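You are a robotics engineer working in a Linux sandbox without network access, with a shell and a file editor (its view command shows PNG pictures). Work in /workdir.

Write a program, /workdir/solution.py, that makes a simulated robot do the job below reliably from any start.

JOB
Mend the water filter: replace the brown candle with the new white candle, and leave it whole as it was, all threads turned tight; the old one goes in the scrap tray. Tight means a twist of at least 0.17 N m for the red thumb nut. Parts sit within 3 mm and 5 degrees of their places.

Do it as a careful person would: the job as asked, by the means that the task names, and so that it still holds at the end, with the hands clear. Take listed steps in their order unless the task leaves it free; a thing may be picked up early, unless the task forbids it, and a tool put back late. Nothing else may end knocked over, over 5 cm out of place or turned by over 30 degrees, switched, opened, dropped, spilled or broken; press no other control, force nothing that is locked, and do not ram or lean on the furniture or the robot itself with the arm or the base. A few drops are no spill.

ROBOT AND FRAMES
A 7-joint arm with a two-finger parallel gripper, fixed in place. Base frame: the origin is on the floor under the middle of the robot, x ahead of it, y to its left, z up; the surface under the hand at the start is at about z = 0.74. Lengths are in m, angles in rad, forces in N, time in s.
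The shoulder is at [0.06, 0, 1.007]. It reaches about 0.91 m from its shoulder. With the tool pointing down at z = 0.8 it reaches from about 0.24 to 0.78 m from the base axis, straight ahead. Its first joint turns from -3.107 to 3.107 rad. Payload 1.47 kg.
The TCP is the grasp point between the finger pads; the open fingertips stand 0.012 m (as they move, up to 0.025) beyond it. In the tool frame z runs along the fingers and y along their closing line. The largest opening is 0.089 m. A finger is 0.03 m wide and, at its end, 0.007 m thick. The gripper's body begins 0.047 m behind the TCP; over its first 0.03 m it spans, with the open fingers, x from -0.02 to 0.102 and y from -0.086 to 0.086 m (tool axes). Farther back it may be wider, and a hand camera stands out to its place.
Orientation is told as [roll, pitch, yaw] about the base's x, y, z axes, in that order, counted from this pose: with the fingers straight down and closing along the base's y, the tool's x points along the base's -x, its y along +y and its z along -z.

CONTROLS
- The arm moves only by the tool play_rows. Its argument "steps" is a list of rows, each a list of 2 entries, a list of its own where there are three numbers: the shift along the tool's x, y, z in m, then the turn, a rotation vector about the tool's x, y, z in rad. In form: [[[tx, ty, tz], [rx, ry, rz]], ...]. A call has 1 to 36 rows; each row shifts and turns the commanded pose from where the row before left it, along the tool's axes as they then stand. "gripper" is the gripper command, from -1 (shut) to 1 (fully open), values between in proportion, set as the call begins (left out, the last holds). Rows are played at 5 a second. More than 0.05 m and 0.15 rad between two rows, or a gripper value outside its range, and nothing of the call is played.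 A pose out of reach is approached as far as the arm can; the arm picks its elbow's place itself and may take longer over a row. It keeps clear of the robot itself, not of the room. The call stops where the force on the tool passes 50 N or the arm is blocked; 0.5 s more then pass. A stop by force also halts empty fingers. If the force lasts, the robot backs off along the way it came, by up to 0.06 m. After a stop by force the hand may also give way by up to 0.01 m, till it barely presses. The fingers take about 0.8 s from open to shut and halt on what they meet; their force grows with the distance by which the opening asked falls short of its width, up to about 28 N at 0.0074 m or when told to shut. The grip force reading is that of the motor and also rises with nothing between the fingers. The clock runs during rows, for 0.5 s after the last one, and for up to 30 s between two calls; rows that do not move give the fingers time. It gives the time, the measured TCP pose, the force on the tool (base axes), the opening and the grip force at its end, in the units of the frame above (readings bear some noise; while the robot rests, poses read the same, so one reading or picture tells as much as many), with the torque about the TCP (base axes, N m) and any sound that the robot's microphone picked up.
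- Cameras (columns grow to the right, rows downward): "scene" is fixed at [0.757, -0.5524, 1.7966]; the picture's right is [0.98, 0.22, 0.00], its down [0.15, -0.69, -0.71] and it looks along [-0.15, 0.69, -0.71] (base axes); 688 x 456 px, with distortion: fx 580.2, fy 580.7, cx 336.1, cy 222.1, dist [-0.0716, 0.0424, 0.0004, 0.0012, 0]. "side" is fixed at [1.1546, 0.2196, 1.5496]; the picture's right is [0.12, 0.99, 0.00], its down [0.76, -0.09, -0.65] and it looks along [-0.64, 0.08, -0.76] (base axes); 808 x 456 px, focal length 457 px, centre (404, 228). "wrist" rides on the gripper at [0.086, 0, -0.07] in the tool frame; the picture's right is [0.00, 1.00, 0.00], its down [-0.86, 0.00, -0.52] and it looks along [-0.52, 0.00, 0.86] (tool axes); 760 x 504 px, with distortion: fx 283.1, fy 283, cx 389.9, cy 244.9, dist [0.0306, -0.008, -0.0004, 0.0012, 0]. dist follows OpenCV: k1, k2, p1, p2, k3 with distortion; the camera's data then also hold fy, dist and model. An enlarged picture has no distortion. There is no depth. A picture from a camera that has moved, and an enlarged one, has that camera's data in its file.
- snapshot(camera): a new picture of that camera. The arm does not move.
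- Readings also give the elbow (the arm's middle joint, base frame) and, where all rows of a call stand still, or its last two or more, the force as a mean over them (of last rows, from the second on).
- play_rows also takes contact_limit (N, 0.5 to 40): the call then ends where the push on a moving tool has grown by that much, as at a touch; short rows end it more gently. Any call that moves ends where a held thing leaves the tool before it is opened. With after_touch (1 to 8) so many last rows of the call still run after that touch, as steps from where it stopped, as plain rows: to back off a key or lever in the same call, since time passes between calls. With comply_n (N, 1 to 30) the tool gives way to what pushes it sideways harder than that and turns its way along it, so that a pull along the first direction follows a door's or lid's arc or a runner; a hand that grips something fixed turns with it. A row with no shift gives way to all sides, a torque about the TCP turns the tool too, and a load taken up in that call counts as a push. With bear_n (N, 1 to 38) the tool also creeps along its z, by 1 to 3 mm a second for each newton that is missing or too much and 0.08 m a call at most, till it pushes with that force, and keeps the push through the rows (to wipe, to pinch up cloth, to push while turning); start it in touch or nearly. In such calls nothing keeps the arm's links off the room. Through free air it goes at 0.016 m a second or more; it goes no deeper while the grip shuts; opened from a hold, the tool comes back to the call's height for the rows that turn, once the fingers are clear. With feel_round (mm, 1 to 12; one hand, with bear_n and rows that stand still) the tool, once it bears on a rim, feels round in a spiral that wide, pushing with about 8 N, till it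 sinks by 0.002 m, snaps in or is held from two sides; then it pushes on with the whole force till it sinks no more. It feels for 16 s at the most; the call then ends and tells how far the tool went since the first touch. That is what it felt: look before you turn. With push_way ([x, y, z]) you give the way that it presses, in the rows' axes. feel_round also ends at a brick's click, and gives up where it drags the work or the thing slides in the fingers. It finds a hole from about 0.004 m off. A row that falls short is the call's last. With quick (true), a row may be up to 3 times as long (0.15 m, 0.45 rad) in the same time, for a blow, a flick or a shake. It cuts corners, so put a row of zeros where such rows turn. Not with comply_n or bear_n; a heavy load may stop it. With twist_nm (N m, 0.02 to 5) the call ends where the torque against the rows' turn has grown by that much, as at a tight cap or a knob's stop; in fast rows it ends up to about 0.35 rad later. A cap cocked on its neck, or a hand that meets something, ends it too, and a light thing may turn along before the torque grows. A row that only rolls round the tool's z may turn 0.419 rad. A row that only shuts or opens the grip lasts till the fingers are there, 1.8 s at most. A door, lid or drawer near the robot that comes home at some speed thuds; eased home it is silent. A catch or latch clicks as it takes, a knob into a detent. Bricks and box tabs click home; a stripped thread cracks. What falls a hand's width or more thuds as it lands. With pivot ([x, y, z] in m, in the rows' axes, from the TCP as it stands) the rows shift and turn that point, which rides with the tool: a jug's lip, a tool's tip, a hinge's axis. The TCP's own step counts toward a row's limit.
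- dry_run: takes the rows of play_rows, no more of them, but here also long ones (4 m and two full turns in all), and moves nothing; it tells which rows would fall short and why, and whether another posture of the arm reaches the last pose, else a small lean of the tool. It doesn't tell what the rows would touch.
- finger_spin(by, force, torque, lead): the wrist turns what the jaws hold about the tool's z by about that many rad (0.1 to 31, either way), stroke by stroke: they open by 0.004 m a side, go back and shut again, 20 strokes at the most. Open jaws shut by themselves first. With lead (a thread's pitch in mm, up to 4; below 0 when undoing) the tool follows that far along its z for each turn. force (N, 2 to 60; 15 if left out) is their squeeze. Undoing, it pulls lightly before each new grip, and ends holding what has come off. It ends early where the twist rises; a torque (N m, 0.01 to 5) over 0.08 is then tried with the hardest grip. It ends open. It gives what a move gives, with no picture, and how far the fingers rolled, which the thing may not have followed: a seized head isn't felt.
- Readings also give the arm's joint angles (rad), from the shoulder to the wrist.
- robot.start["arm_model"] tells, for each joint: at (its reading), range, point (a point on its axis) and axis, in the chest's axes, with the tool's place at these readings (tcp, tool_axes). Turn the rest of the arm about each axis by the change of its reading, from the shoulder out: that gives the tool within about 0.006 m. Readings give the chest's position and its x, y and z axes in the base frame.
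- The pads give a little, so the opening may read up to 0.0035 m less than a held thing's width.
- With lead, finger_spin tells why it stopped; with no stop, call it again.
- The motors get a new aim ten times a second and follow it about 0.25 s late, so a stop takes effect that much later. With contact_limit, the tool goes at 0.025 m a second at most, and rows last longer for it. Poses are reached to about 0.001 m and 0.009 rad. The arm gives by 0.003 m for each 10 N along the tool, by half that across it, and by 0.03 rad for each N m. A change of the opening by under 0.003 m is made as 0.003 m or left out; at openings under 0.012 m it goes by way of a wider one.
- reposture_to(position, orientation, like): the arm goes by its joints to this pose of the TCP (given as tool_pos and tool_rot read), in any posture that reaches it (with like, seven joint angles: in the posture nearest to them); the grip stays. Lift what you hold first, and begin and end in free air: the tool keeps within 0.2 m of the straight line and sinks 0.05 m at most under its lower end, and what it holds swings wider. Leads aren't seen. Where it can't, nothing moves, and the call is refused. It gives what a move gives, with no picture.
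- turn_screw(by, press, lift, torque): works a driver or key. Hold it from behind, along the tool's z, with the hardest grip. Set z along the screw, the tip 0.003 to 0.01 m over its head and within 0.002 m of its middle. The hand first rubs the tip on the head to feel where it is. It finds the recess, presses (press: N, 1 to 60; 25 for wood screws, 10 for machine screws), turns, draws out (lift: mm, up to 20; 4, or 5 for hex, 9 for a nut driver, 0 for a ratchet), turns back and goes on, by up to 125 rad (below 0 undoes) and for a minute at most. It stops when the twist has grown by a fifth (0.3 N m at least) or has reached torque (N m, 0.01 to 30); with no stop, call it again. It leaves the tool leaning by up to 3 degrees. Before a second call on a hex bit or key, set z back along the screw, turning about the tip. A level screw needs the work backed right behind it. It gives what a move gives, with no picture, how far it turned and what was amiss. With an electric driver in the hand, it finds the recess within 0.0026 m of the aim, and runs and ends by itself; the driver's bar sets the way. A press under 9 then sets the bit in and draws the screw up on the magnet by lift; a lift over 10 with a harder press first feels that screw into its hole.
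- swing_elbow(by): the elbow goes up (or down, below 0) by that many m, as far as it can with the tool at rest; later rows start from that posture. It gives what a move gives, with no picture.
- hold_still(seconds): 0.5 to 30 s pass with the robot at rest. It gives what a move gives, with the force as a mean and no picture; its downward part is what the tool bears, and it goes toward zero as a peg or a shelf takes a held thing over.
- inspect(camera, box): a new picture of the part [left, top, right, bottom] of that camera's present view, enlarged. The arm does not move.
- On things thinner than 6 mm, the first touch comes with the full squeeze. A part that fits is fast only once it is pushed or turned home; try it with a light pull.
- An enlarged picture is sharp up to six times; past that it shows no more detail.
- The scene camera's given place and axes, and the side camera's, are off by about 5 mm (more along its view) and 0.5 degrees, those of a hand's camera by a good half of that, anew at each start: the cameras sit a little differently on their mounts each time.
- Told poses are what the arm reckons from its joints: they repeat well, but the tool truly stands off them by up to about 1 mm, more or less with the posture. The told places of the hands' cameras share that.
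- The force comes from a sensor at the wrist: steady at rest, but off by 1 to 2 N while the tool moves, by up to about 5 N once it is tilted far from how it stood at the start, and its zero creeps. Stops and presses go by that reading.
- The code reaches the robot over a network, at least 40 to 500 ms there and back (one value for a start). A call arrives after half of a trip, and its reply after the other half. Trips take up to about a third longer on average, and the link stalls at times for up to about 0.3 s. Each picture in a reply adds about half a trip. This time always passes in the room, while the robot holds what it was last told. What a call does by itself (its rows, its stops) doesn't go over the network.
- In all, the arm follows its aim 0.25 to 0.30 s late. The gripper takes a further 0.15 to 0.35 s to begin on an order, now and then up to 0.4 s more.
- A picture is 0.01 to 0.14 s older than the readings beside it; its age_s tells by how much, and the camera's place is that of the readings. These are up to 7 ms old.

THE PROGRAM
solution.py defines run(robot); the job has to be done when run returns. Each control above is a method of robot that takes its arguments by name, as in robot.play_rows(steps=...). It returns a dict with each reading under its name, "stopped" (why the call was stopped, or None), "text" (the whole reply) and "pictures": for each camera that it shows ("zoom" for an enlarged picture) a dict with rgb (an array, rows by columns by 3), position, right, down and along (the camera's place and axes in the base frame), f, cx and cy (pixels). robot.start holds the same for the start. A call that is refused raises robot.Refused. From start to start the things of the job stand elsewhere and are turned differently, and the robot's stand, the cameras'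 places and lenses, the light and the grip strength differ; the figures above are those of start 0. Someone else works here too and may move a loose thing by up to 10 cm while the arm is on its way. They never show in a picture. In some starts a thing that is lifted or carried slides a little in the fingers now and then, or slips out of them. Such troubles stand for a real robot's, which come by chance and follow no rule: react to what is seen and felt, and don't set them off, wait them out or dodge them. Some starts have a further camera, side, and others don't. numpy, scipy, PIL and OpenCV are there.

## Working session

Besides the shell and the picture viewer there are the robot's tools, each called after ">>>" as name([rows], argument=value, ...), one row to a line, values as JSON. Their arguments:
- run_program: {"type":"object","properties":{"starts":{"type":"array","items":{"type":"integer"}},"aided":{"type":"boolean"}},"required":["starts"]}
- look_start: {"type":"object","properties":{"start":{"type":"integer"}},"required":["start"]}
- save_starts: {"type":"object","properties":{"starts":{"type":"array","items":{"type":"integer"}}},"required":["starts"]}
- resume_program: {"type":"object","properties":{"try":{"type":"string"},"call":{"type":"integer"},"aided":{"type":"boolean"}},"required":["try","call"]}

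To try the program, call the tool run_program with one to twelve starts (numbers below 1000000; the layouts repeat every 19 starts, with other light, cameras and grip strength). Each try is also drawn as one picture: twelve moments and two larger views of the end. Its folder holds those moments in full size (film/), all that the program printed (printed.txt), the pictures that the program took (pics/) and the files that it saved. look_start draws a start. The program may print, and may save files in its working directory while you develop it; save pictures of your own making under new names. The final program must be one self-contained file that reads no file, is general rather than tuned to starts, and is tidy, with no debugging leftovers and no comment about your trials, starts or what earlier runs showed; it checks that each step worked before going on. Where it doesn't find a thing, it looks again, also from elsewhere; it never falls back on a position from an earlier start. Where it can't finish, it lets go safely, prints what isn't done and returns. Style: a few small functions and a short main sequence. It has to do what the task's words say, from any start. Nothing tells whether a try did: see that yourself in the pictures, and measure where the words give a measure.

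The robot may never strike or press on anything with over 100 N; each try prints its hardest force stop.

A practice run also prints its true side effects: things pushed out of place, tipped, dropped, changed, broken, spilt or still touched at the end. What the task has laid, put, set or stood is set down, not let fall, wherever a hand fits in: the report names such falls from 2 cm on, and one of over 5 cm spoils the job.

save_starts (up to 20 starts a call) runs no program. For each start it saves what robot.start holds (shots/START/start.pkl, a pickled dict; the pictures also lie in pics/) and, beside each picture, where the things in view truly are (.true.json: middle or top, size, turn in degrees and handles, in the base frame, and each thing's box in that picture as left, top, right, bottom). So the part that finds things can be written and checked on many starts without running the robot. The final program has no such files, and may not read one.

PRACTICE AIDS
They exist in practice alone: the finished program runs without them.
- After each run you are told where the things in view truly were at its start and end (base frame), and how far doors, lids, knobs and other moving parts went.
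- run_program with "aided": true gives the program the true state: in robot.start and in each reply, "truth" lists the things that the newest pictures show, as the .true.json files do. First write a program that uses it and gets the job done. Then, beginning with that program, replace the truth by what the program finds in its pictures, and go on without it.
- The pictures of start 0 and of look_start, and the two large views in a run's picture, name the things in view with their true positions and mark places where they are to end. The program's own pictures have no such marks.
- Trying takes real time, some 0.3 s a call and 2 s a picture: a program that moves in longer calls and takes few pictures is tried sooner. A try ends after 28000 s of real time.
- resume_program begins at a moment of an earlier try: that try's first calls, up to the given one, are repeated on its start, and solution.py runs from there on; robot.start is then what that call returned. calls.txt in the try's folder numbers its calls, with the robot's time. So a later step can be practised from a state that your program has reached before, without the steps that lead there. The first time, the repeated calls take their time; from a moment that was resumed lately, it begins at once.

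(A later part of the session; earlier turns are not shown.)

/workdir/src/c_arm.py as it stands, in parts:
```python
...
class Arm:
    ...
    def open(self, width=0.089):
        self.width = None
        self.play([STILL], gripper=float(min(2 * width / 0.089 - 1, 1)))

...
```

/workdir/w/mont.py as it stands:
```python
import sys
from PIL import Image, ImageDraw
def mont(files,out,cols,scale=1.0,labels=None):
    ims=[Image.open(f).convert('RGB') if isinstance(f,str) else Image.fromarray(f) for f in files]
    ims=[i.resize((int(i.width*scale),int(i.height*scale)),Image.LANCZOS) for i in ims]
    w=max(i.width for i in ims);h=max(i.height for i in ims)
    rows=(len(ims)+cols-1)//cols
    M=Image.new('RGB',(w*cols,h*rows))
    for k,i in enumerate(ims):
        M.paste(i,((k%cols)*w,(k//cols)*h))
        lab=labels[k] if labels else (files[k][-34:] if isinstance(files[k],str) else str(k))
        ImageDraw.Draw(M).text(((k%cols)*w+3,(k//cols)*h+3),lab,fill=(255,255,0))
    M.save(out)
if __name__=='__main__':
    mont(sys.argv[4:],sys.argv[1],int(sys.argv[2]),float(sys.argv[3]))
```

```bash
cd /workdir; grep -v "^ *File\|^    [a-z~ ]\|^$" runs/009_start1/printed.txt | cut -c1-175 | head -120
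```

```text
   0.0  survey 
   0.0   best blue+brass+16 69 1.4s 0.59 (0.5796 0.1944 0.7400 y-0.73 t0.00) d001
   8.4   best blue+brass+16 72 1.6s 0.86 (0.5718 0.1928 0.7400 y-0.73 t0.00) d002
  27.5   fit blue+brass+16 0.94 (0.5711 0.1914 0.7401 y-0.72 t0.00) d [-0.7 -1.4  0.1] d003 mount [ 0.  -1.1  3.6]
  27.5      true base [-0.5  0.1  0.1] tilt 0 0
  45.3   best black 12 0.1s 0.80 (0.7477 0.0592 0.7400 y2.77 t0.00) d004
  45.3   best black 3 0.0s 0.11 (0.7026 0.4233 0.7400 y0.36 t0.00) d005
  45.3      true tray [-0.3  2.2 -0.5] tilt 0 0
  52.6   fit black 0.49 (0.7480 0.0575 0.7400 y2.77 t0.00) d [ 0.3 -1.6  0. ] d006
  52.6   search tray 
  57.0    best black 3 0.0s 0.80 (0.7474 0.0584 0.7400 y2.77 t0.00) d007
  69.7    best black 48 0.4s 0.51 (0.7480 0.0571 0.7400 y2.77 t0.00) d008
  69.7       true tray [-0.   0.1 -0.5] tilt 0 0
  69.7   best blue+white 9 0.1s 0.32 (0.6324 0.4429 0.7583 y0.14 t1.57) d009
  69.7   best blue+white 6 0.1s 0.66 (0.4877 0.3421 0.7400 y-0.01 t0.00) d010
  69.7      true white candle [-0.3  0.1  0. ] tilt 0 0
  74.9   fit blue+white 0.79 (0.4870 0.3433 0.7400 y0.01 t0.00) d [-0.7  1.1  0. ] d011
  74.9      true white candle [-1.   1.3  0. ] tilt 0 0
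  74.9  set_aside left nut 
  77.1   fit blue+brass+16 0.93 (0.5712 0.1915 0.7401 y-0.73 t0.00) d [0.1 0.1 0. ] d012
  77.1      true base [-0.4  0.2  0.1] tilt 0 0
  77.1   fit red+brass 0.93 (0.5369 0.2222 0.8738 y-0.73 t0.00) d [0.  0.1 0.6] d013
  77.1      true left nut [-0.1  0.2  1.4] tilt 0 0
  77.1   pick left nut 
  88.0    fit red+brass 0.93 (0.5367 0.2222 0.8735 y-0.73 t0.00) d [-0.1  0.1 -0.3] d014
  88.0       true left nut [-0.3  0.2  1.1] tilt 0 0
  94.3    . 10 4 [0.5367, 0.2222, 0.9004] j7 2.59 F [0.1, -0.1, 0.0] T -0.02 o 0.0437 0.0 
 102.5    . 13 [0.5377, 0.2214, 0.9017] j7 -2.475 F [4.6, -2.1, -0.2] T -0.03 o 0.0237 27.9 
 115.0    . 13 [0.5371, 0.2218, 0.902] j7 -2.478 F [-0.2, -1.2, 0.2] T -0.01 o 0.0237 28.1 
 126.3    . 13 [0.537, 0.2215, 0.9035] j7 -2.489 F [0.5, 0.0, 0.4] T -0.01 o 0.0233 27.8 
 137.2    . 13 [0.5366, 0.2217, 0.9046] j7 -2.496 F [1.1, -0.9, 0.7] T 0.0 o 0.0233 28.1 
 147.8    . 13 [0.5368, 0.2215, 0.9046] j7 -2.491 F [0.7, -0.7, 0.5] T -0.03 o 0.0233 27.5 
 158.5    . 13 [0.5372, 0.2214, 0.9057] j7 -2.498 F [1.6, -2.2, 0.2] T -0.03 o 0.0237 27.4 
 169.8    . 13 [0.5371, 0.2215, 0.9058] j7 -2.491 F [1.2, 0.0, -2.1] T -0.03 o 0.0237 27.9 
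 171.1    . 7 5 [0.537, 0.2215, 0.9058] j7 -2.491 F [-1.0, -1.0, 0.0] T -0.03 o 0.0237 27.7 stopped in row 3: the force on the tool changed by
 182.5    . 13 [0.5377, 0.2218, 0.907] j7 -2.487 F [2.2, -2.1, 0.3] T 0.0 o 0.0237 28.1 
 184.7    . 7 5 [0.5371, 0.2223, 0.9185] j7 -2.501 F [0.7, 0.0, 0.1] T -0.02 o 0.0237 27.5 
 186.0   park (-0.0011 0.0001 -0.0276 y-0.62 t0.01)
 189.0    best red+brass 6 0.1s 0.83 (0.0004 0.0006 -0.0298 y-0.63 t0.01) d015
 189.0       true left nut [ 1.2 -0.2 -1.4] tilt 0 1
 198.8    . 6 4 [0.5604, 0.3409, 0.7774] j7 0.899 F [0.4, 0.0, 0.1] T -0.01 o 0.0237 27.8 
 201.1    . 7 3 [0.5604, 0.3398, 0.7682] j7 0.899 F [0.3, 0.2, 0.6] T -0.01 o 0.0237 28.0 stopped in row 7: the force on the tool changed by
 201.1    release (0.0004 0.0006 -0.0298 y-0.63 t0.01)
 211.5   fit red+brass 0.81 (0.5616 0.3402 0.7384 y2.27 t0.01) d [1.4 1.  0. ] d016
 211.5      true left nut [ 0.6  1.2 -1. ] tilt 0 0
 211.5  set_aside right nut 
 214.7   fit blue+brass+13 0.90 (0.5712 0.1917 0.7401 y-0.72 t0.00) d [-0.   0.1  0. ] d017
 214.7      true base [-0.4  0.3  0.1] tilt 0 0
 214.7   fit red+brass 0.93 (0.6058 0.1613 0.8731 y-0.72 t0.00) d [ 0.1  0.1 -0. ] d018
 214.7      true right nut [-0.2  1.3  0.7] tilt 0 0
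 214.7   pick right nut 
 225.1    fit red+brass 0.93 (0.6058 0.1613 0.8726 y-0.72 t0.00) d [-0.   0.  -0.5] d019
 225.1       true right nut [-0.2  1.3  0.2] tilt 0 0
 231.4    . 10 4 [0.6052, 0.161, 0.8995] j7 2.594 F [0.5, -0.1, 0.2] T -0.02 o 0.0437 0.0 
 240.2    . 13 [0.6071, 0.16, 0.9008] j7 -2.337 F [1.5, -2.9, -0.4] T -0.02 o 0.0241 27.9 
 250.8    . 13 [0.6062, 0.1603, 0.9003] j7 -2.33 F [2.3, -2.6, -1.0] T -0.02 o 0.0241 28.5 
 261.1    . 13 [0.6068, 0.1599, 0.9012] j7 -2.346 F [2.3, -2.1, -1.9] T -0.03 o 0.0241 27.8 
 271.7    . 13 [0.6068, 0.16, 0.9023] j7 -2.332 F [2.4, -3.0, -2.3] T -0.03 o 0.0237 27.8 
 282.5    . 13 [0.6061, 0.1601, 0.9037] j7 -2.349 F [1.3, -2.5, 0.0] T -0.03 o 0.0237 27.6 
 292.9    . 13 [0.6059, 0.1602, 0.9047] j7 -2.34 F [-0.1, -0.3, 0.1] T -0.02 o 0.0237 28.0 
 303.7    . 13 [0.6066, 0.16, 0.906] j7 -2.351 F [1.4, -4.0, 0.0] T -0.04 o 0.0233 27.6 
 314.7    . 13 [0.6064, 0.1605, 0.9071] j7 -2.353 F [1.7, -2.8, -0.5] T -0.01 o 0.0233 28.2 
 316.9    . 7 5 [0.6055, 0.1621, 0.9183] j7 -2.358 F [0.3, 0.0, 0.0] T -0.02 o 0.0233 27.6 
 318.2   park (-0.0009 0.0001 -0.0278 y-0.47 t0.01)
 321.4    best red+brass 6 0.2s 0.82 (-0.0003 0.0005 -0.0277 y-0.46 t0.01) d020
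 321.4       true right nut [ 0.6  0.4 -0.8] tilt 1 0
 328.3    . 6 4 [0.4392, 0.26, 0.7752] j7 -0.955 F [0.4, 0.2, -0.2] T 0.0 o 0.0233 28.3 
 330.4    . 6 3 [0.44, 0.2591, 0.7672] j7 -0.939 F [0.1, 0.1, 0.4] T -0.01 o 0.0233 28.0 stopped in row 6: the force on the tool changed by
 330.4    release (-0.0003 0.0005 -0.0277 y-0.46 t0.01)
 337.8   fit red+brass 0.86 (0.4394 0.2605 0.7395 y-1.67 t0.01) d [-1.2  1.1  0. ] d021
 337.8      true right nut [-0.7  1.5  0.1] tilt 0 0
 337.8  set_aside housing 
 341.1   fit blue+brass+10 0.86 (0.5713 0.1917 0.7401 y-0.72 t0.00) d [0.1 0.1 0. ] d022
 341.1      true base [-0.3  0.4  0.1] tilt 0 0
 341.1   fit blue+glass 0.84 (0.5713 0.1917 0.7699 y-0.72 t0.00) d [-0.  -0.  -0.2] d023
 341.1      true housing [0.3 0.7 0.4] tilt 0 0
 341.1   pick housing 
 345.6    fit blue+glass 0.84 (0.5713 0.1916 0.7701 y-0.72 t0.00) d [-0.  -0.1  0.1] d024
 345.6       true housing [0.3 0.6 0.6] tilt 0 0
 352.2    . 11 4 [0.5711, 0.1921, 0.8549] j7 -1.794 F [0.4, -0.2, -0.1] T -0.01 o 0.0762 0.0 
 359.4    . 13 [0.5714, 0.1917, 0.9296] j7 -1.864 F [0.6, -0.2, 0.2] T -0.01 o 0.044 1.2 stopped in row 7: the held thing left the tool; th
The housing: the arm was stopped: stopped in row 7: the held thing left the tool; the commanded pose is now the measured one. Trying again.
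 359.4   back_off 
Stopped: it slipped out of the fingers. Not done: take off the housing, put the brown candle in the tray, put on the white candle, put on the housing, put on the left nut, put
 361.6  give_up 
 361.6   park (0.0007 -0.0001 -0.0859 y-0.00 t0.01)
 372.2   . 52 4 [0.3805, 0.3397, 0.8183] j7 -1.328 F [0.3, -0.1, 0.1] T 0.0 o 0.0 22.0 
Traceback (most recent call last):
<run_path>.Mishap: the arm was stopped: stopped in row 7: the held thing left the tool; the commanded pose is now the measured one
During handling of the above exception, another exception occurred:
Traceback (most recent call last):
<run_path>.Mishap: it slipped out of the fingers
During handling of the above exception, another exception occurred:
Traceback (most recent call last):
<run_path>.Mishap: it slipped out of the fingers
During handling of the above exception, another exception occurred:
Traceback (most recent call last):
<run_path>.Mishap: it slipped out of the fingers
```

```bash
cd /workdir; awk '$1>290 && $1<500' runs/009_start14/printed.txt | cut -c1-175; head -12 runs/009_start14/calls.txt | cut -c1-200
```

```text
 299.6    . 13 [0.7076, 0.2249, 0.9075] j7 -2.536 F [3.2, -1.3, -0.3] T 0.0 o 0.024 28.1 
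 301.8    . 7 5 [0.7068, 0.2262, 0.9179] j7 -2.532 F [0.3, -0.2, 0.1] T 0.0 o 0.024 28.2 
 303.2   park (-0.0008 0.0000 -0.0282 y-0.80 t0.00)
 306.9    best red+brass 6 0.1s 0.83 (0.0005 0.0004 -0.0289 y-0.80 t0.00) d018
 306.9       true right nut [ 0.7 -1.2 -0.7] tilt 0 0
 318.4    . 6 4 [0.5603, 0.3404, 0.7771] j7 1.438 F [0.3, 0.2, 0.0] T 0.0 o 0.024 27.4 
 320.7    . 7 3 [0.5602, 0.3402, 0.768] j7 1.435 F [0.1, 0.1, 0.6] T 0.0 o 0.024 28.1 stopped in row 7: the force on the tool changed by
 320.7    release (0.0005 0.0004 -0.0289 y-0.80 t0.00)
 332.4   fit red+brass 0.83 (0.5607 0.3403 0.7391 y1.28 t0.00) d [ 1.2 -0.1  0. ] d019
 332.4      true right nut [-0.3  1.2 -0.3] tilt 0 0
 332.4  set_aside housing 
 335.9   fit blue+brass+10 0.80 (0.6815 0.2641 0.7400 y-0.99 t0.00) d [-0.1  0.1  0. ] d020
 335.9      true base [-0.6  0.5  0. ] tilt 0 0
 335.9   fit blue+glass 0.73 (0.6815 0.2641 0.7699 y-0.99 t0.00) d [-0.  -0.  -0.2] d021
 335.9      true housing [-0.5  1.1  0.4] tilt 0 0
 335.9   pick housing 
 341.2    fit blue+glass 0.84 (0.6817 0.2640 0.7702 y-0.99 t0.00) d [ 0.2 -0.1  0.3] d022
 341.2       true housing [-0.3  1.   0.7] tilt 0 0
 348.0    . 10 4 [0.6816, 0.2641, 0.8559] j7 -1.702 F [0.3, -0.1, 0.2] T 0.0 o 0.076 0.0 
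 357.0   park (0.0001 0.0001 -0.0852 y-0.00 t0.00)
 360.9    best blue+glass 6 0.1s 0.80 (-0.0018 0.0002 -0.0854 y0.00 t0.02) d023
 360.9       true housing [-0.7  0.9 -0.7] tilt 0 1
 367.7    . 6 4 [0.4592, 0.32, 0.8329] j7 -1.388 F [0.5, -0.2, -0.9] T -0.01 o 0.0559 27.9 
 369.8    . 7 3 [0.4599, 0.3207, 0.8259] j7 -1.375 F [0.5, 0.2, 0.4] T -0.01 o 0.0559 27.5 stopped in row 7: the force on the tool changed by
 369.8    release (-0.0018 0.0002 -0.0854 y0.00 t0.02)
 376.9   fit blue+glass 0.77 (0.4621 0.3171 0.7405 y-0.99 t0.00) d [ 1.9 -3.3  0. ] d024
 376.9      true housing [ 1.  -0.7  1. ] tilt 0 0
 376.9  throw_out brown candle 
 380.8   fit blue+brass+8 0.86 (0.6821 0.2635 0.7400 y-0.98 t0.00) d [ 0.5 -0.6  0. ] d025
 380.8      true base [ 0.  -0.2  0. ] tilt 0 0
 380.8   fit blue+brown 0.82 (0.6820 0.2636 0.7696 y-0.98 t0.00) d [-0.1  0.1 -0.4] d026
 380.8      true brown candle [-0.   0.6 -0.4] tilt 0 0
 380.8   pick brown candle 
 386.0    fit blue+brown 0.86 (0.6817 0.2636 0.7700 y-0.98 t0.00) d [-0.2  0.1  0.4] d027
 386.0       true brown candle [-0.3  0.6  0. ] tilt 0 0
 392.9    . 10 4 [0.6815, 0.2624, 0.8449] j7 -1.705 F [0.4, -0.1, 0.3] T -0.01 o 0.0564 0.1 
 402.2   scrap (-0.0004 0.0002 -0.0751 y-0.00 t0.00)
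 405.4    fit black 0.66 (0.8214 0.1597 0.7400 y2.59 t0.00) d [-0.3  0.5  0. ] d028
 405.4       true tray [ 0.4  0.7 -0.5] tilt 0 0
 405.4    best blue+brown 6 0.1s 0.72 (-0.0004 0.0004 -0.0753 y0.01 t0.00) d029
 405.4       true brown candle [0.7 0.7 0.2] tilt 1 0
 414.3    . 6 4 [0.8115, 0.1583, 0.8295] j7 0.106 F [0.6, -0.1, -0.9] T 0.02 o 0.0355 27.3 
 416.7    . 7 3 [0.8126, 0.16, 0.821] j7 0.108 F [0.5, 0.2, 0.4] T 0.01 o 0.0355 27.5 stopped in row 7: the force on the tool changed by
 416.7    release (-0.0004 0.0004 -0.0753 y0.01 t0.00)
 425.0   fit blue+brown 0.22 (0.8351 0.1624 0.7484 y3.12 t0.27) d [2.5 1.3 0. ] d030
 425.0   search brown candle 
 430.9    best blue+brown 3 0.1s 0.72 (0.8347 0.1619 0.7400 y-0.01 t0.00) d031
 443.9    best blue+brown 26 0.6s 0.93 (0.8333 0.1614 0.7439 y0.42 t0.00) d032
 443.9       true brown candle [ 0.3  0.4 -0.1] tilt 0 0
 443.9  put_on white candle 
 449.0   fit blue+white 0.72 (0.5533 0.4157 0.7400 y-0.03 t0.00) d [-0.2 -0.2  0. ] d033
 449.0      true white candle [0.3 0.7 0. ] tilt 0 0
 449.0   pick white candle 
 453.4    fit blue+white 0.79 (0.5535 0.4154 0.7400 y-0.01 t0.00) d [ 0.2 -0.3  0. ] d034
 453.4       true white candle [0.5 0.4 0. ] tilt 0 0
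 460.4    . 11 4 [0.5531, 0.4159, 0.8154] j7 -1.335 F [0.4, -0.1, 0.1] T 0.0 o 0.0556 0.0 
 469.5   mount_part (-0.0005 0.0003 -0.0744 y0.97 t0.01)
 473.9    fit blue+brass+6 0.82 (0.6813 0.2646 0.7400 y-1.00 t0.00) d [-0.8  1.1  0. ] d035
 473.9       true base [-0.9  1.   0. ] tilt 0 0
 473.9    best blue+white 6 0.1s 0.58 (-0.0002 0.0006 -0.0748 y0.96 t0.01) d036
 473.9       true white candle [ 0.2  0.6 -0.8] tilt 1 0
 483.3    . 22 4 [0.6814, 0.2634, 0.8752] j7 -1.642 F [0.5, 0.2, -0.7] T -0.01 o 0.0355 28.2 
 491.4    . 17 4 [0.6813, 0.2644, 0.8448] j7 -1.634 F [0.1, -0.1, 0.5] T 0.0 o 0.0355 27.8 stopped in row 17: the force on the tool changed b
 491.4    release (-0.0002 0.0006 -0.0748 y0.96 t0.01)
 498.2   fit blue+brass+8 0.85 (0.6821 0.2634 0.7400 y-0.98 t0.00) d [ 0.8 -1.2  0. ] d037
 498.2      true base [-0.  -0.3  0. ] tilt 0 0
 498.2   fit blue+white 0.00 (0.6821 0.2634 0.7700 y-0.98 t0.00) d [0. 0. 0.] d038
 498.2   search white candle 
1 3.8 s reposture_to
2 5.0 s play_rows
3 6.3 s play_rows
4 6.5 s snapshot
5 10.2 s play_rows
6 11.4 s play_rows
7 11.7 s inspect
8 15.0 s play_rows
9 16.4 s play_rows
10 16.7 s inspect
11 20.2 s play_rows
12 21.4 s play_rows
```

```bash
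cd /workdir; ls runs/009_start14 | tr '\n' ' '; python3 w/mont.py w/m.png 3 0.65 runs/009_start1/d006*.jpg runs/009_start14/d0{18,23,24,28,29,30,35,36}*.jpg; grep -n "" runs/009_start1/calls.txt | sed -n '186,197p'
```

```text
calls.txt d001_blue+brass+16.jpg d002_blue+brass+16.jpg d003_blue+brass+16.jpg d004_black.jpg d005_black.jpg d006_black.jpg d007_blue+white.jpg d008_blue+white.jpg d009_blue+white.jpg d010_blue+brass+16.jpg d011_red+brass.jpg d012_red+brass.jpg d013_red+brass.jpg d014_red+brass.jpg d015_blue+brass+13.jpg d016_red+brass.jpg d017_red+brass.jpg d018_red+brass.jpg d019_red+brass.jpg d020_blue+brass+10.jpg d021_blue+glass.jpg d022_blue+glass.jpg d023_blue+glass.jpg d024_blue+glass.jpg d025_blue+brass+8.jpg d026_blue+brown.jpg d027_blue+brown.jpg d028_black.jpg d029_blue+brown.jpg d030_blue+brown.jpg d031_blue+brown.jpg d032_blue+brown.jpg d033_blue+white.jpg d034_blue+white.jpg d035_blue+brass+6.jpg d036_blue+white.jpg d037_blue+brass+8.jpg d038_blue+white.jpg d039_blue+white.jpg d040_blue+white.jpg d041_blue+white.jpg d042_blue+white.jpg d043_blue+white.jpg d044_blue+white.jpg d045_blue+white.jpg d046_blue+white.jpg d047_blue+white.jpg d048_blue+white.jpg d049_blue+white.jpg d050_blue+white.jpg d051_blue+white.jpg d052_blue+white.jpg d053_blue+white.jpg d054_blue+white.jpg d055_blue+white.jpg film film.png pics printed.txt solution.py 186:186 347.0 s play_rows
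187:187 348.2 s play_rows
188:188 349.3 s play_rows
189:189 352.2 s play_rows
190:190 353.3 s play_rows
191:191 354.4 s play_rows
192:192 355.6 s play_rows
193:193 357.6 s play_rows
194:194 359.4 s play_rows
195:195 361.6 s play_rows
196:196 364.3 s play_rows
197:197 372.2 s play_rows
```

View /workdir/w/m.png

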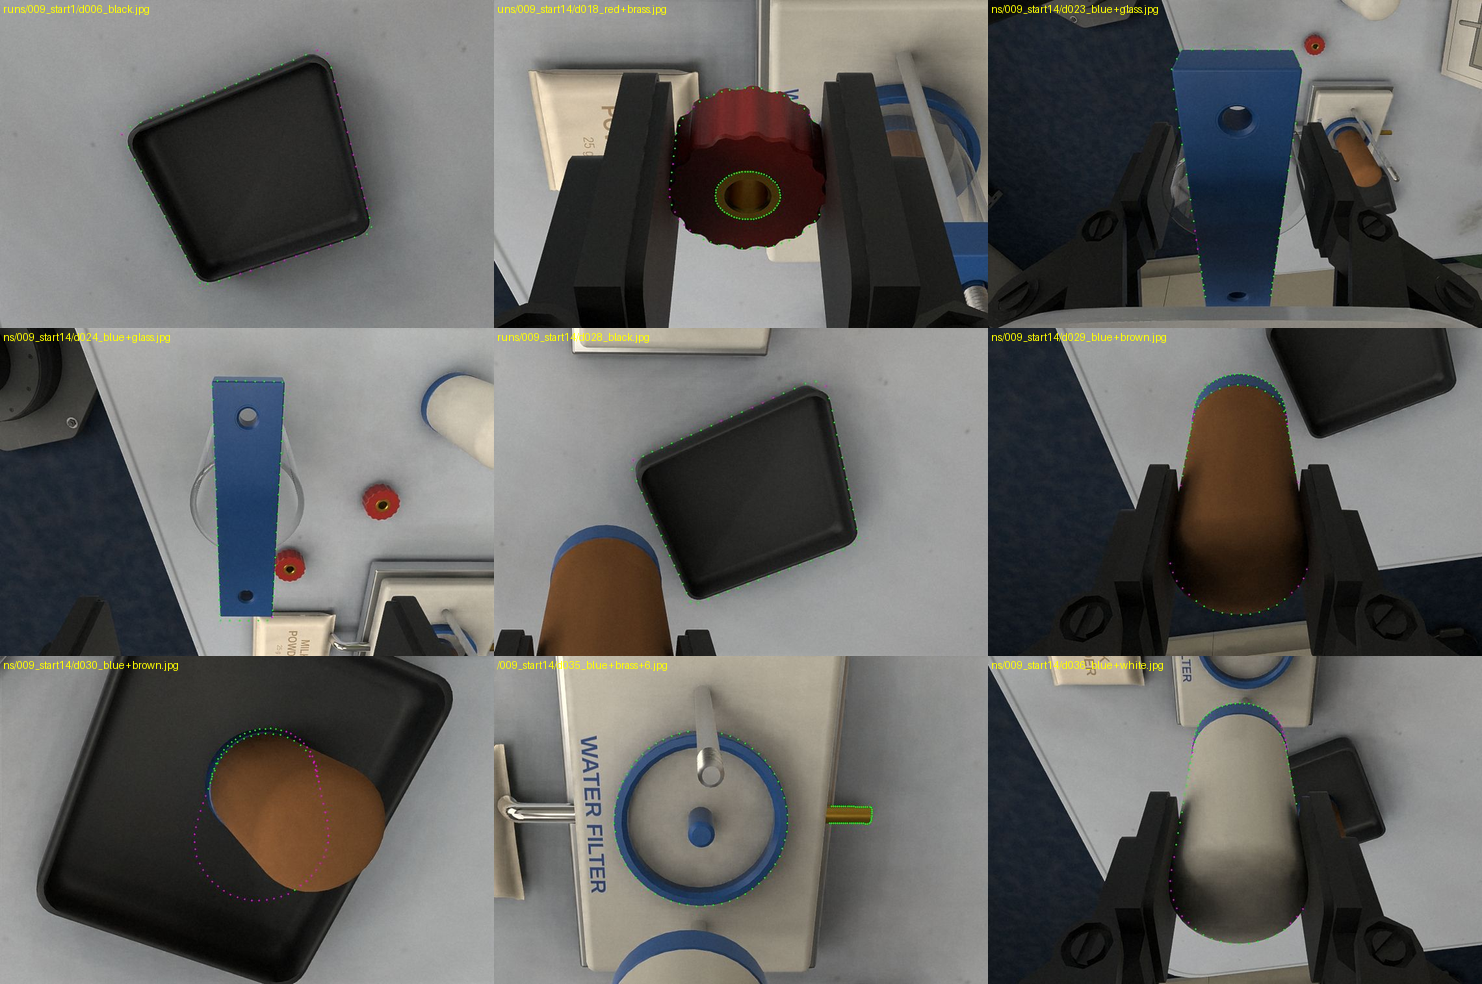

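```bash
cd /workdir; cat > w/t6.py <<'E'
exec(open('/workdir/w/dev.py').read())
a=np.array(Image.open(glob.glob('runs/009_start14/d024*')[0])).astype(int)
print('bar end',[a[v,380].tolist() for v in range(66,90,2)])
a=np.array(Image.open(glob.glob('runs/009_start1/d006*')[0])).astype(int)
print('tray right',[a[215,u,1] for u in range(510,570,3)]); print('tray bottom',[a[v,430,1] for v in range(380,430,3)]); print('tray top',[a[v,330,1] for v in range(120,170,3)])
a=np.array(Image.open(glob.glob('runs/009_start14/d028*')[0])).astype(int)
print('tray top',[a[v,330,1] for v in range(130,190,3)])
E
python3 w/t6.py | sed 's/np.int64//g; s/[()]//g'
```

```text
bar end [[145, 145, 145], [144, 144, 142], [144, 146, 145], [143, 147, 150], [145, 154, 163], [101, 112, 130], [100, 115, 138], [76, 119, 126], [46, 94, 106], [51, 87, 119], [61, 89, 129], [71, 93, 132]]
tray right [38, 35, 35, 33, 27, 26, 33, 44, 36, 34, 78, 80, 84, 84, 78, 91, 89, 93, 97, 100]
tray bottom [28, 28, 26, 33, 34, 38, 45, 43, 70, 79, 82, 86, 81, 88, 91, 91, 91]
tray top [121, 120, 121, 109, 112, 110, 113, 127, 59, 45, 62, 41, 20, 9, 16, 24, 30]
tray top [118, 113, 113, 111, 104, 96, 99, 94, 39, 35, 39, 36, 37, 50, 38, 31, 28, 32, 31, 32]
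```

```bash
cd /workdir && cat src/a_shapes.py && cat src/b_sight.py
```

```text
"""Mend the water filter: swap its brown candle for the white one.

Every part is a few coloured convex solids. Their outlines are fitted to the pictures to find the
parts, to see how they sit in the fingers and to check each step.
"""
from functools import partial
from itertools import combinations, islice, product

import cv2
import numpy as np
from numpy.linalg import inv, norm
from scipy.spatial import ConvexHull
from scipy.spatial.transform import Rotation

TABLE = 0.74
SHOULDER = np.array([0.06, 0, 1.007])
UP = np.array([0, 0, 1.0])


class Mishap(Exception):
    """A move went wrong; the step can be tried again."""


class Stuck(Exception):
    """A step can't be done."""


# ---------------------------------------------------------------- frames and shapes

def frame(xyz=(0, 0, 0), yaw=0.0, pitch=0.0, roll=0.0):
    pose = np.eye(4)
    pose[:3, :3] = Rotation.from_euler('xyz', [roll, pitch, yaw]).as_matrix()
    pose[:3, 3] = xyz
    return pose


def moved(pose, shift, turn=(0, 0, 0)):
    """The pose shifted, and turned about its origin, in the axes that it is given in."""
    out = pose.copy()
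    out[:3, :3] = cv2.Rodrigues(np.asarray(turn, float))[0] @ pose[:3, :3]
    out[:3, 3] += shift
    return out


def apply(pose, points):
    return np.asarray(points) @ pose[:3, :3].T + pose[:3, 3]


def wrap(angle, period=2 * np.pi):
    return (angle + period / 2) % period - period / 2


def heading(vector):
    return np.arctan2(vector[1], vector[0])


def tilt(pose):
    return np.arccos(np.clip(pose[2, 2], -1, 1))


class Solid:
    """A convex body; traced if its outline shows in the pictures as the end of its colour."""

    def __init__(self, colour, points, traced=True):
        self.colour, self.points, self.traced = colour, np.array(points, float), traced
        self.planes = np.unique(ConvexHull(self.points).equations.round(7), axis=0)
        self.inside = np.concatenate([share * self.points + (1 - share) * self.points.mean(0) for share in (0.3, 0.7)])

    def at(self, pose, traced=True):
        return Solid(self.colour, apply(pose, self.points), self.traced and traced)

    def crossed(self, eye, targets):
        """How far along the way from eye to each target the body begins; inf if it is missed."""
        rate = (targets - eye) @ self.planes[:, :3].T + 1e-12
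        share = -(self.planes[:, :3] @ eye + self.planes[:, 3]) / rate
        enter = np.where(rate < 0, share, 0).max(1)
        return np.where(enter < np.where(rate > 0, share, np.inf).min(1), enter, np.inf)


def lathe(colour, profile, traced=True):
    turn = np.linspace(0, 2 * np.pi, 32 if traced else 12, endpoint=False)
    return Solid(colour, [(r * np.cos(a), r * np.sin(a), z) for r, z in profile for a in turn], traced)


def rod(colour, radius, low, high, traced=True):
    return lathe(colour, [(radius, low), (radius, high)], traced)


def block(colour, xs, ys, zs, traced=True):
    return Solid(colour, list(product(xs, ys, zs)), traced)


def traced(solids):
    return [solid for solid in solids if solid.traced]


def corners(solids):
    return np.concatenate([solid.points for solid in solids])


def middle(solids):
    return (corners(solids).min(0) + corners(solids).max(0)) / 2


class Part:
    """A piece of the filter. Its frame has the origin in the middle of its foot.

    seat: its place on the base. entry: how far above that it first meets its peg or studs.
    width: what the fingers span. hold: the heights at which they take it, standing and lying.
    depth: how far beyond the TCP that point is held. room: the radius it needs on the table.
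    """

    def __init__(self, solids, seat, entry, width, hold, depth, room):
        self.solids, self.seat, self.entry = solids, frame(seat), entry
        self.width, self.hold, self.depth, self.room = width, hold, depth, room


STUD, PLATE, FILTER_TOP = 0.046, 0.03, 0.148
THREAD, LEAD = 0.0063, 0.001 / (2 * np.pi)
NUTS = ('left nut', 'right nut')


def thumb_nut(x):
    solids = [rod('red', 0.0117, 0.004, 0.015), rod('brass', 0.00485, 0.015, 0.0152),
              rod('boss', 0.006, 0, 0.004, traced=False)]
    return Part(solids, (x, 0, 0.133), 0.015, 0.024, (0.009, 0.0095), 0.018, 0.05)


def candle(colour):
    body = [(0.018, 0.0083), (0.018, 0.0706), (0.017, 0.074), (0.0134, 0.078), (0.004, 0.08)]
    solids = [rod('blue', 0.0183, 0, 0.0083), lathe(colour, body)]
    return Part(solids, (0, 0, PLATE), 0.023, 0.036, (0.061, 0.05), 0.014, 0.07)


def housing():
    solids = [block('blue', (-0.06, 0.06), (-0.0139, 0.0139), (0.0917, 0.103)),
              rod('glass', 0.028, 0, 0.0917, traced=False)]
    return Part(solids, (0, 0, PLATE), 0.027, 0.056, (0.074, 0.05), 0.011, 0.08)


PARTS = {'left nut': thumb_nut(-STUD), 'right nut': thumb_nut(STUD), 'housing': housing(),
         'brown candle': candle('brown'), 'white candle': candle('white')}
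SHAPES = {name: part.solids for name, part in PARTS.items()}
SHAPES['tray'] = [block('black', (-0.055, 0.055), (-0.06, 0.06), (0, 0.021))]
SHAPES['base'] = [
    rod('blue', 0.0333, PLATE, PLATE + 0.009),
    rod('brass', 0.0033, 0.05, 0.069).at(frame((0, 0, 0.021), roll=-np.pi / 2)),
    block('white', (-0.072, 0.072), (-0.051, 0.051), (0, PLATE), traced=False),
    rod('steel', 0.003, 0, 0.03, traced=False).at(frame((0, -0.05, 0.02), roll=np.pi / 2)),
    *(rod('steel', 0.0035, PLATE, FILTER_TOP, traced=False).at(frame((x, 0, 0))) for x in (-STUD, STUD))]


def fingertip(opening):
    """How far the fingers end beyond the TCP."""
    return np.interp(opening, [0.03, 0.056, 0.075, 0.089], [0.0245, 0.021, 0.017, 0.012])


def hand_shape(opening):
    """Fingers, body, wrist, motor and camera, in the hand's frame: z up the hand, the camera at -x."""
    tip, inner = -fingertip(opening), opening / 2 - 0.0005
    side = [(inner, tip), (inner + 0.009, tip), (inner + 0.018, tip + 0.012), (inner, 0.047),
            (inner + 0.045, 0.047)]
    fingers = [Solid('hand', [(x, sign * y, z) for x in (-0.0155, 0.0155) for y, z in side])
               for sign in (-1, 1)]
    return fingers + [block('hand', (-0.025, 0.025), (-0.065, 0.065), (0.046, 0.15)),
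                      block('hand', (-0.055, 0.055), (-0.055, 0.055), (0.15, 0.3)),
                      block('hand', (0.02, 0.052), (-0.025, 0.025), (0.08, 0.15)),
                      block('hand', (-0.102, -0.06), (-0.016, 0.016), (0.047, 0.1))]


# ---------------------------------------------------------------- pictures

def ramp(values, low, high):
    return np.clip((values - low) / (high - low), 0, 1)


def grey_gains(rgb):
    """The channel gains that turn the table, the bluest of the pale things in view, plain grey."""
    pixels = rgb.reshape(-1, 3) + 1.0
    pale = pixels[(pixels.min(1) > 100) & (pixels.max(1) < 1.4 * pixels.min(1))]
    warmth = np.log(pale[:, 0] / pale[:, 2])
    table = np.median(pale[warmth < np.percentile(warmth, 10) + 0.04], axis=0)
    return table[1] / table


def colour_maps(rgb):
    """How much each pixel is of each colour, from 0 to 1."""
    r, g, b = cv2.split(cv2.GaussianBlur(rgb, (0, 0), 0.6))
    warmth, hue = (r - b) / (r + 15), (g - b) / np.maximum(r - b, 1)
    strong = ramp(warmth, 0.3, 0.55)
    return {
        'red': ramp((r - g) / (r + 15), 0.2, 0.55) * ramp(hue, 0.26, 0.14),
        'brown': strong * ramp(hue, 0.14, 0.24) * ramp(hue, 0.56, 0.46),
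        'brass': strong * ramp(hue, 0.42, 0.58),
        'blue': ramp((b - r) / (b + 40), 0.17, 0.36),
        'white': ramp(warmth, 0.02, 0.085) * ramp(warmth, 0.4, 0.28) * ramp(g, 40, 70),
        'black': ramp(g, 115, 65) * ramp(abs(r - b) / (g + 30), 0.25, 0.15),
        'table': ramp(abs(warmth), 0.075, 0.045) * ramp(g, 70, 100),
    }


def camera_pose(picture):
    pose = frame(picture['position'])
    axes = np.column_stack([picture['right'], picture['down'], picture['along']])
    pose[:3, :3] = Rotation.from_matrix(axes).as_matrix()
    return pose


class View:
    """A picture, its camera, and the solids that ride with the camera and stand in its way."""

    def __init__(self, picture, gains, mount=np.eye(4), hand=()):
        self.camera, self.hand = camera_pose(picture) @ mount, list(hand)
        self.focal = np.array([picture['f'], picture.get('fy') or picture['f']])
        self.centre = np.array([picture['cx'], picture['cy']])
        self.dist = np.zeros(5) if picture.get('dist') is None else np.array(picture['dist'], float)
        self.rgb = np.float32(picture['rgb']) * np.float32(gains)
        self.size = np.array(self.rgb.shape[1::-1])
        self.maps = colour_maps(self.rgb)

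    def project(self, points, camera=None):
        """The pixels of the points, and the size of a pixel at each, in m."""
        camera = self.camera if camera is None else camera
        local = (np.atleast_2d(points) - camera[:3, 3]) @ camera[:3, :3]
        depth = np.maximum(local[:, 2], 1e-3)
        x, y = np.clip(local[:, :2].T / depth, -1.8, 1.8)
        k1, k2, p1, p2, k3 = self.dist
        r2 = np.minimum(x * x + y * y, 3)
        bulge = 1 + r2 * (k1 + r2 * (k2 + r2 * k3))
        flat = np.column_stack([x * bulge + 2 * p1 * x * y + p2 * (r2 + 2 * x * x),
                                y * bulge + 2 * p2 * x * y + p1 * (r2 + 2 * y * y)])
        return flat * self.focal + self.centre, depth / self.focal[0]

    def at_height(self, pixel, z):
        """The point at height z that a pixel shows."""
        flat = ((np.array(pixel, float) - self.centre) / self.focal).reshape(1, 1, 2)
        ray = self.camera[:3, :3] @ np.append(cv2.undistortPoints(flat, np.eye(3), self.dist), 1)
        return self.camera[:3, 3] + ray * (z - self.camera[2, 3]) / min(ray[2], -1e-3)

    def shows(self, points, others=(), colour=None):
        """Which points lie in the picture, neither behind other solids nor on their own colour."""
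        pixels = self.project(points)[0]
        seen = ((pixels > 2) & (pixels < self.size - 3)).all(1)
        for solid, pose in [*others, *self.hand]:
            if solid.colour not in ('glass', 'black'):
                back = inv(pose)
                begins = solid.crossed(apply(back, self.camera[:3, 3]), apply(back, points))
                seen &= begins >= (np.inf if solid.colour == colour else 0.996)
        return seen

    def sample(self, image, pixels):
        return cv2.remap(image, np.float32(pixels), None, cv2.INTER_LINEAR, borderMode=cv2.BORDER_REPLICATE)

    def blobs(self, colour, least=12):
        """The middles and areas, in pixels, of the patches of a colour."""
        _, _, stats, middles = cv2.connectedComponentsWithStats(np.uint8(self.maps[colour] > 0.5))
        return [(pixel, area) for pixel, area in zip(middles[1:], stats[1:, cv2.CC_STAT_AREA]) if area >= least]

    def cover(self, solids, pose):
        """A quick measure of how well the insides of the solids have their colours."""
        return sum(self.sample(self.maps[solid.colour], self.project(apply(pose, solid.inside))[0][None]).mean()
                   for solid in traced(solids))

    def outline(self, solid, pose, count=64):
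        """Points round a solid's outline, in its own frame, and the outward normals in the picture."""
        pixels = self.project(apply(pose, solid.points))[0]
        start = cv2.convexHull(np.float32(pixels), returnPoints=False).ravel()
        end = np.roll(start, -1)
        side = pixels[end] - pixels[start]
        length = norm(side, axis=1) + 1e-9
        run = np.cumsum(length)
        along = (np.arange(count) + 0.5) / count * run[-1]
        k = np.searchsorted(run, along)
        share = ((run[k] - along) / length[k])[:, None]
        points = solid.points[start[k]] * share + solid.points[end[k]] * (1 - share)
        return points, side[k, ::-1] * [1, -1] / length[k, None]

    def edges(self, colour, pixels, normals, span):
        """How far along each normal the colour ends, in pixels within span, and whether it does."""
        ticks, pace = np.arange(-20, 21), max(span / 16, 0.5)
        lines = pixels[:, None] + normals[:, None] * (ticks * pace)[:, None]
        width = 4 if pace < 1 else 2
        kernel = np.float32([[1] * width + [0] + [-1] * width]) / width
        drop = cv2.filter2D(self.sample(self.maps[colour], lines), -1, kernel, borderType=cv2.BORDER_REPLICATE)
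        best = (drop * np.exp(-(ticks * pace / span) ** 2 / 2)).argmax(1)
        contrast = (np.gradient(self.sample(self.rgb, lines), axis=1) ** 2).sum(2) + 1e-6
        weight = contrast * (abs(ticks - ticks[best, None]) <= width)
        return (weight @ ticks) / weight.sum(1) * pace, drop[np.arange(len(best)), best] > 0.35

    def matches(self, solids, pose, others, reach):
        """For each solid in sight: outline points, normals, edge pixels, and which have an edge."""
        for solid in traced(solids):
            points, normals = self.outline(solid, pose)
            rest = [*others, *((other, pose) for other in solids if other is not solid)]
            seen = self.shows(apply(pose, points), rest, solid.colour)
            if seen.sum() >= 6:
                points, normals = points[seen], normals[seen]
                pixels, scale = self.project(apply(pose, points))
                offset, found = self.edges(solid.colour, pixels, normals, max(reach / scale.mean(), 2.5))
                yield points, normals, pixels + normals * offset[:, None], found


FINE = (0.012, 0.012, 0.008, 0.005, 0.003, 0.002, 0.0015, 0.0015)
COARSE = (0.016, 0.01, 0.005)
FLAT = (0.01, 0.01, 0, 0, 0, 0.2)
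FREE = (0.01, 0.01, 0.004, 0.15, 0.15, 0.3)


def fit(views, solids, pose, slack, others=(), axes=np.eye(4), mount_slack=(0,) * 6, reaches=FINE):
    """Move the pose till the outlines of the solids lie on the edges in the pictures.

    slack tells how far it may shift along and turn about the given axes, mount_slack the same for
    the camera on its mount. Gives the share of the outlines that fits, the pose and the mount.
    """
    slack = np.array([*slack, *mount_slack], float)
    told, local = [view.camera for view in views], inv(axes) @ pose

    def state(x):
        steps = (x * slack).reshape(4, 3)
        return axes @ moved(local, *steps[:2]), moved(np.eye(4), *steps[2:])

    def misfit(x, pairs):
        pose, mount = state(x)
        gaps = []
        for view, camera, points, normals, goal, _ in pairs:
            pixels, scale = view.project(apply(pose, points), camera @ mount)
            gaps.append(((pixels - goal) * normals).sum(1) * scale / np.hypot(0.0002, 0.6 * scale))
        return np.concatenate(gaps)

    x, free, score = np.zeros(12), np.flatnonzero(slack), 0.0
    for reach in reaches:
        pose, mount = state(x)
        for view, camera in zip(views, told):
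            view.camera = camera @ mount
        pairs = [(view, camera, *match) for view, camera in zip(views, told)
                 for match in view.matches(solids, pose, others, reach)]
        if not pairs:
            return 0.0, pose, mount
        found, gap = np.concatenate([pair[-1] for pair in pairs]), misfit(x, pairs)
        slope = np.column_stack([misfit(x + 0.01 * np.eye(12)[k], pairs) - gap for k in free]) / 0.01
        step = np.zeros(len(free))
        for _ in range(4):
            weight = 0.1 * found / (1 + ((gap + slope @ step) * 0.0008 / reach) ** 2)
            step = -np.linalg.solve(slope.T * weight @ slope + np.eye(len(free)), slope.T * weight @ gap + x[free])
        x[free] += step
        score = (found & (abs(gap + slope @ step) < 3)).sum() / (len(found) + 10)
    return score, *state(x)


def best_fit(views, solids, guesses, slack, others=(), axes=np.eye(4)):
    """The best score and pose that any of the guesses leads to."""
    rough = [fit(views, solids, guess, slack, others, axes, reaches=COARSE) for guess in guesses]
    rough.sort(key=lambda result: -result[0])
    fine = [fit(views, solids, pose, slack, others, axes, reaches=FINE[2:])[:2] for _, pose, _ in rough[:6]]
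    return max(fine, key=lambda result: result[0], default=(0.0, None))
```

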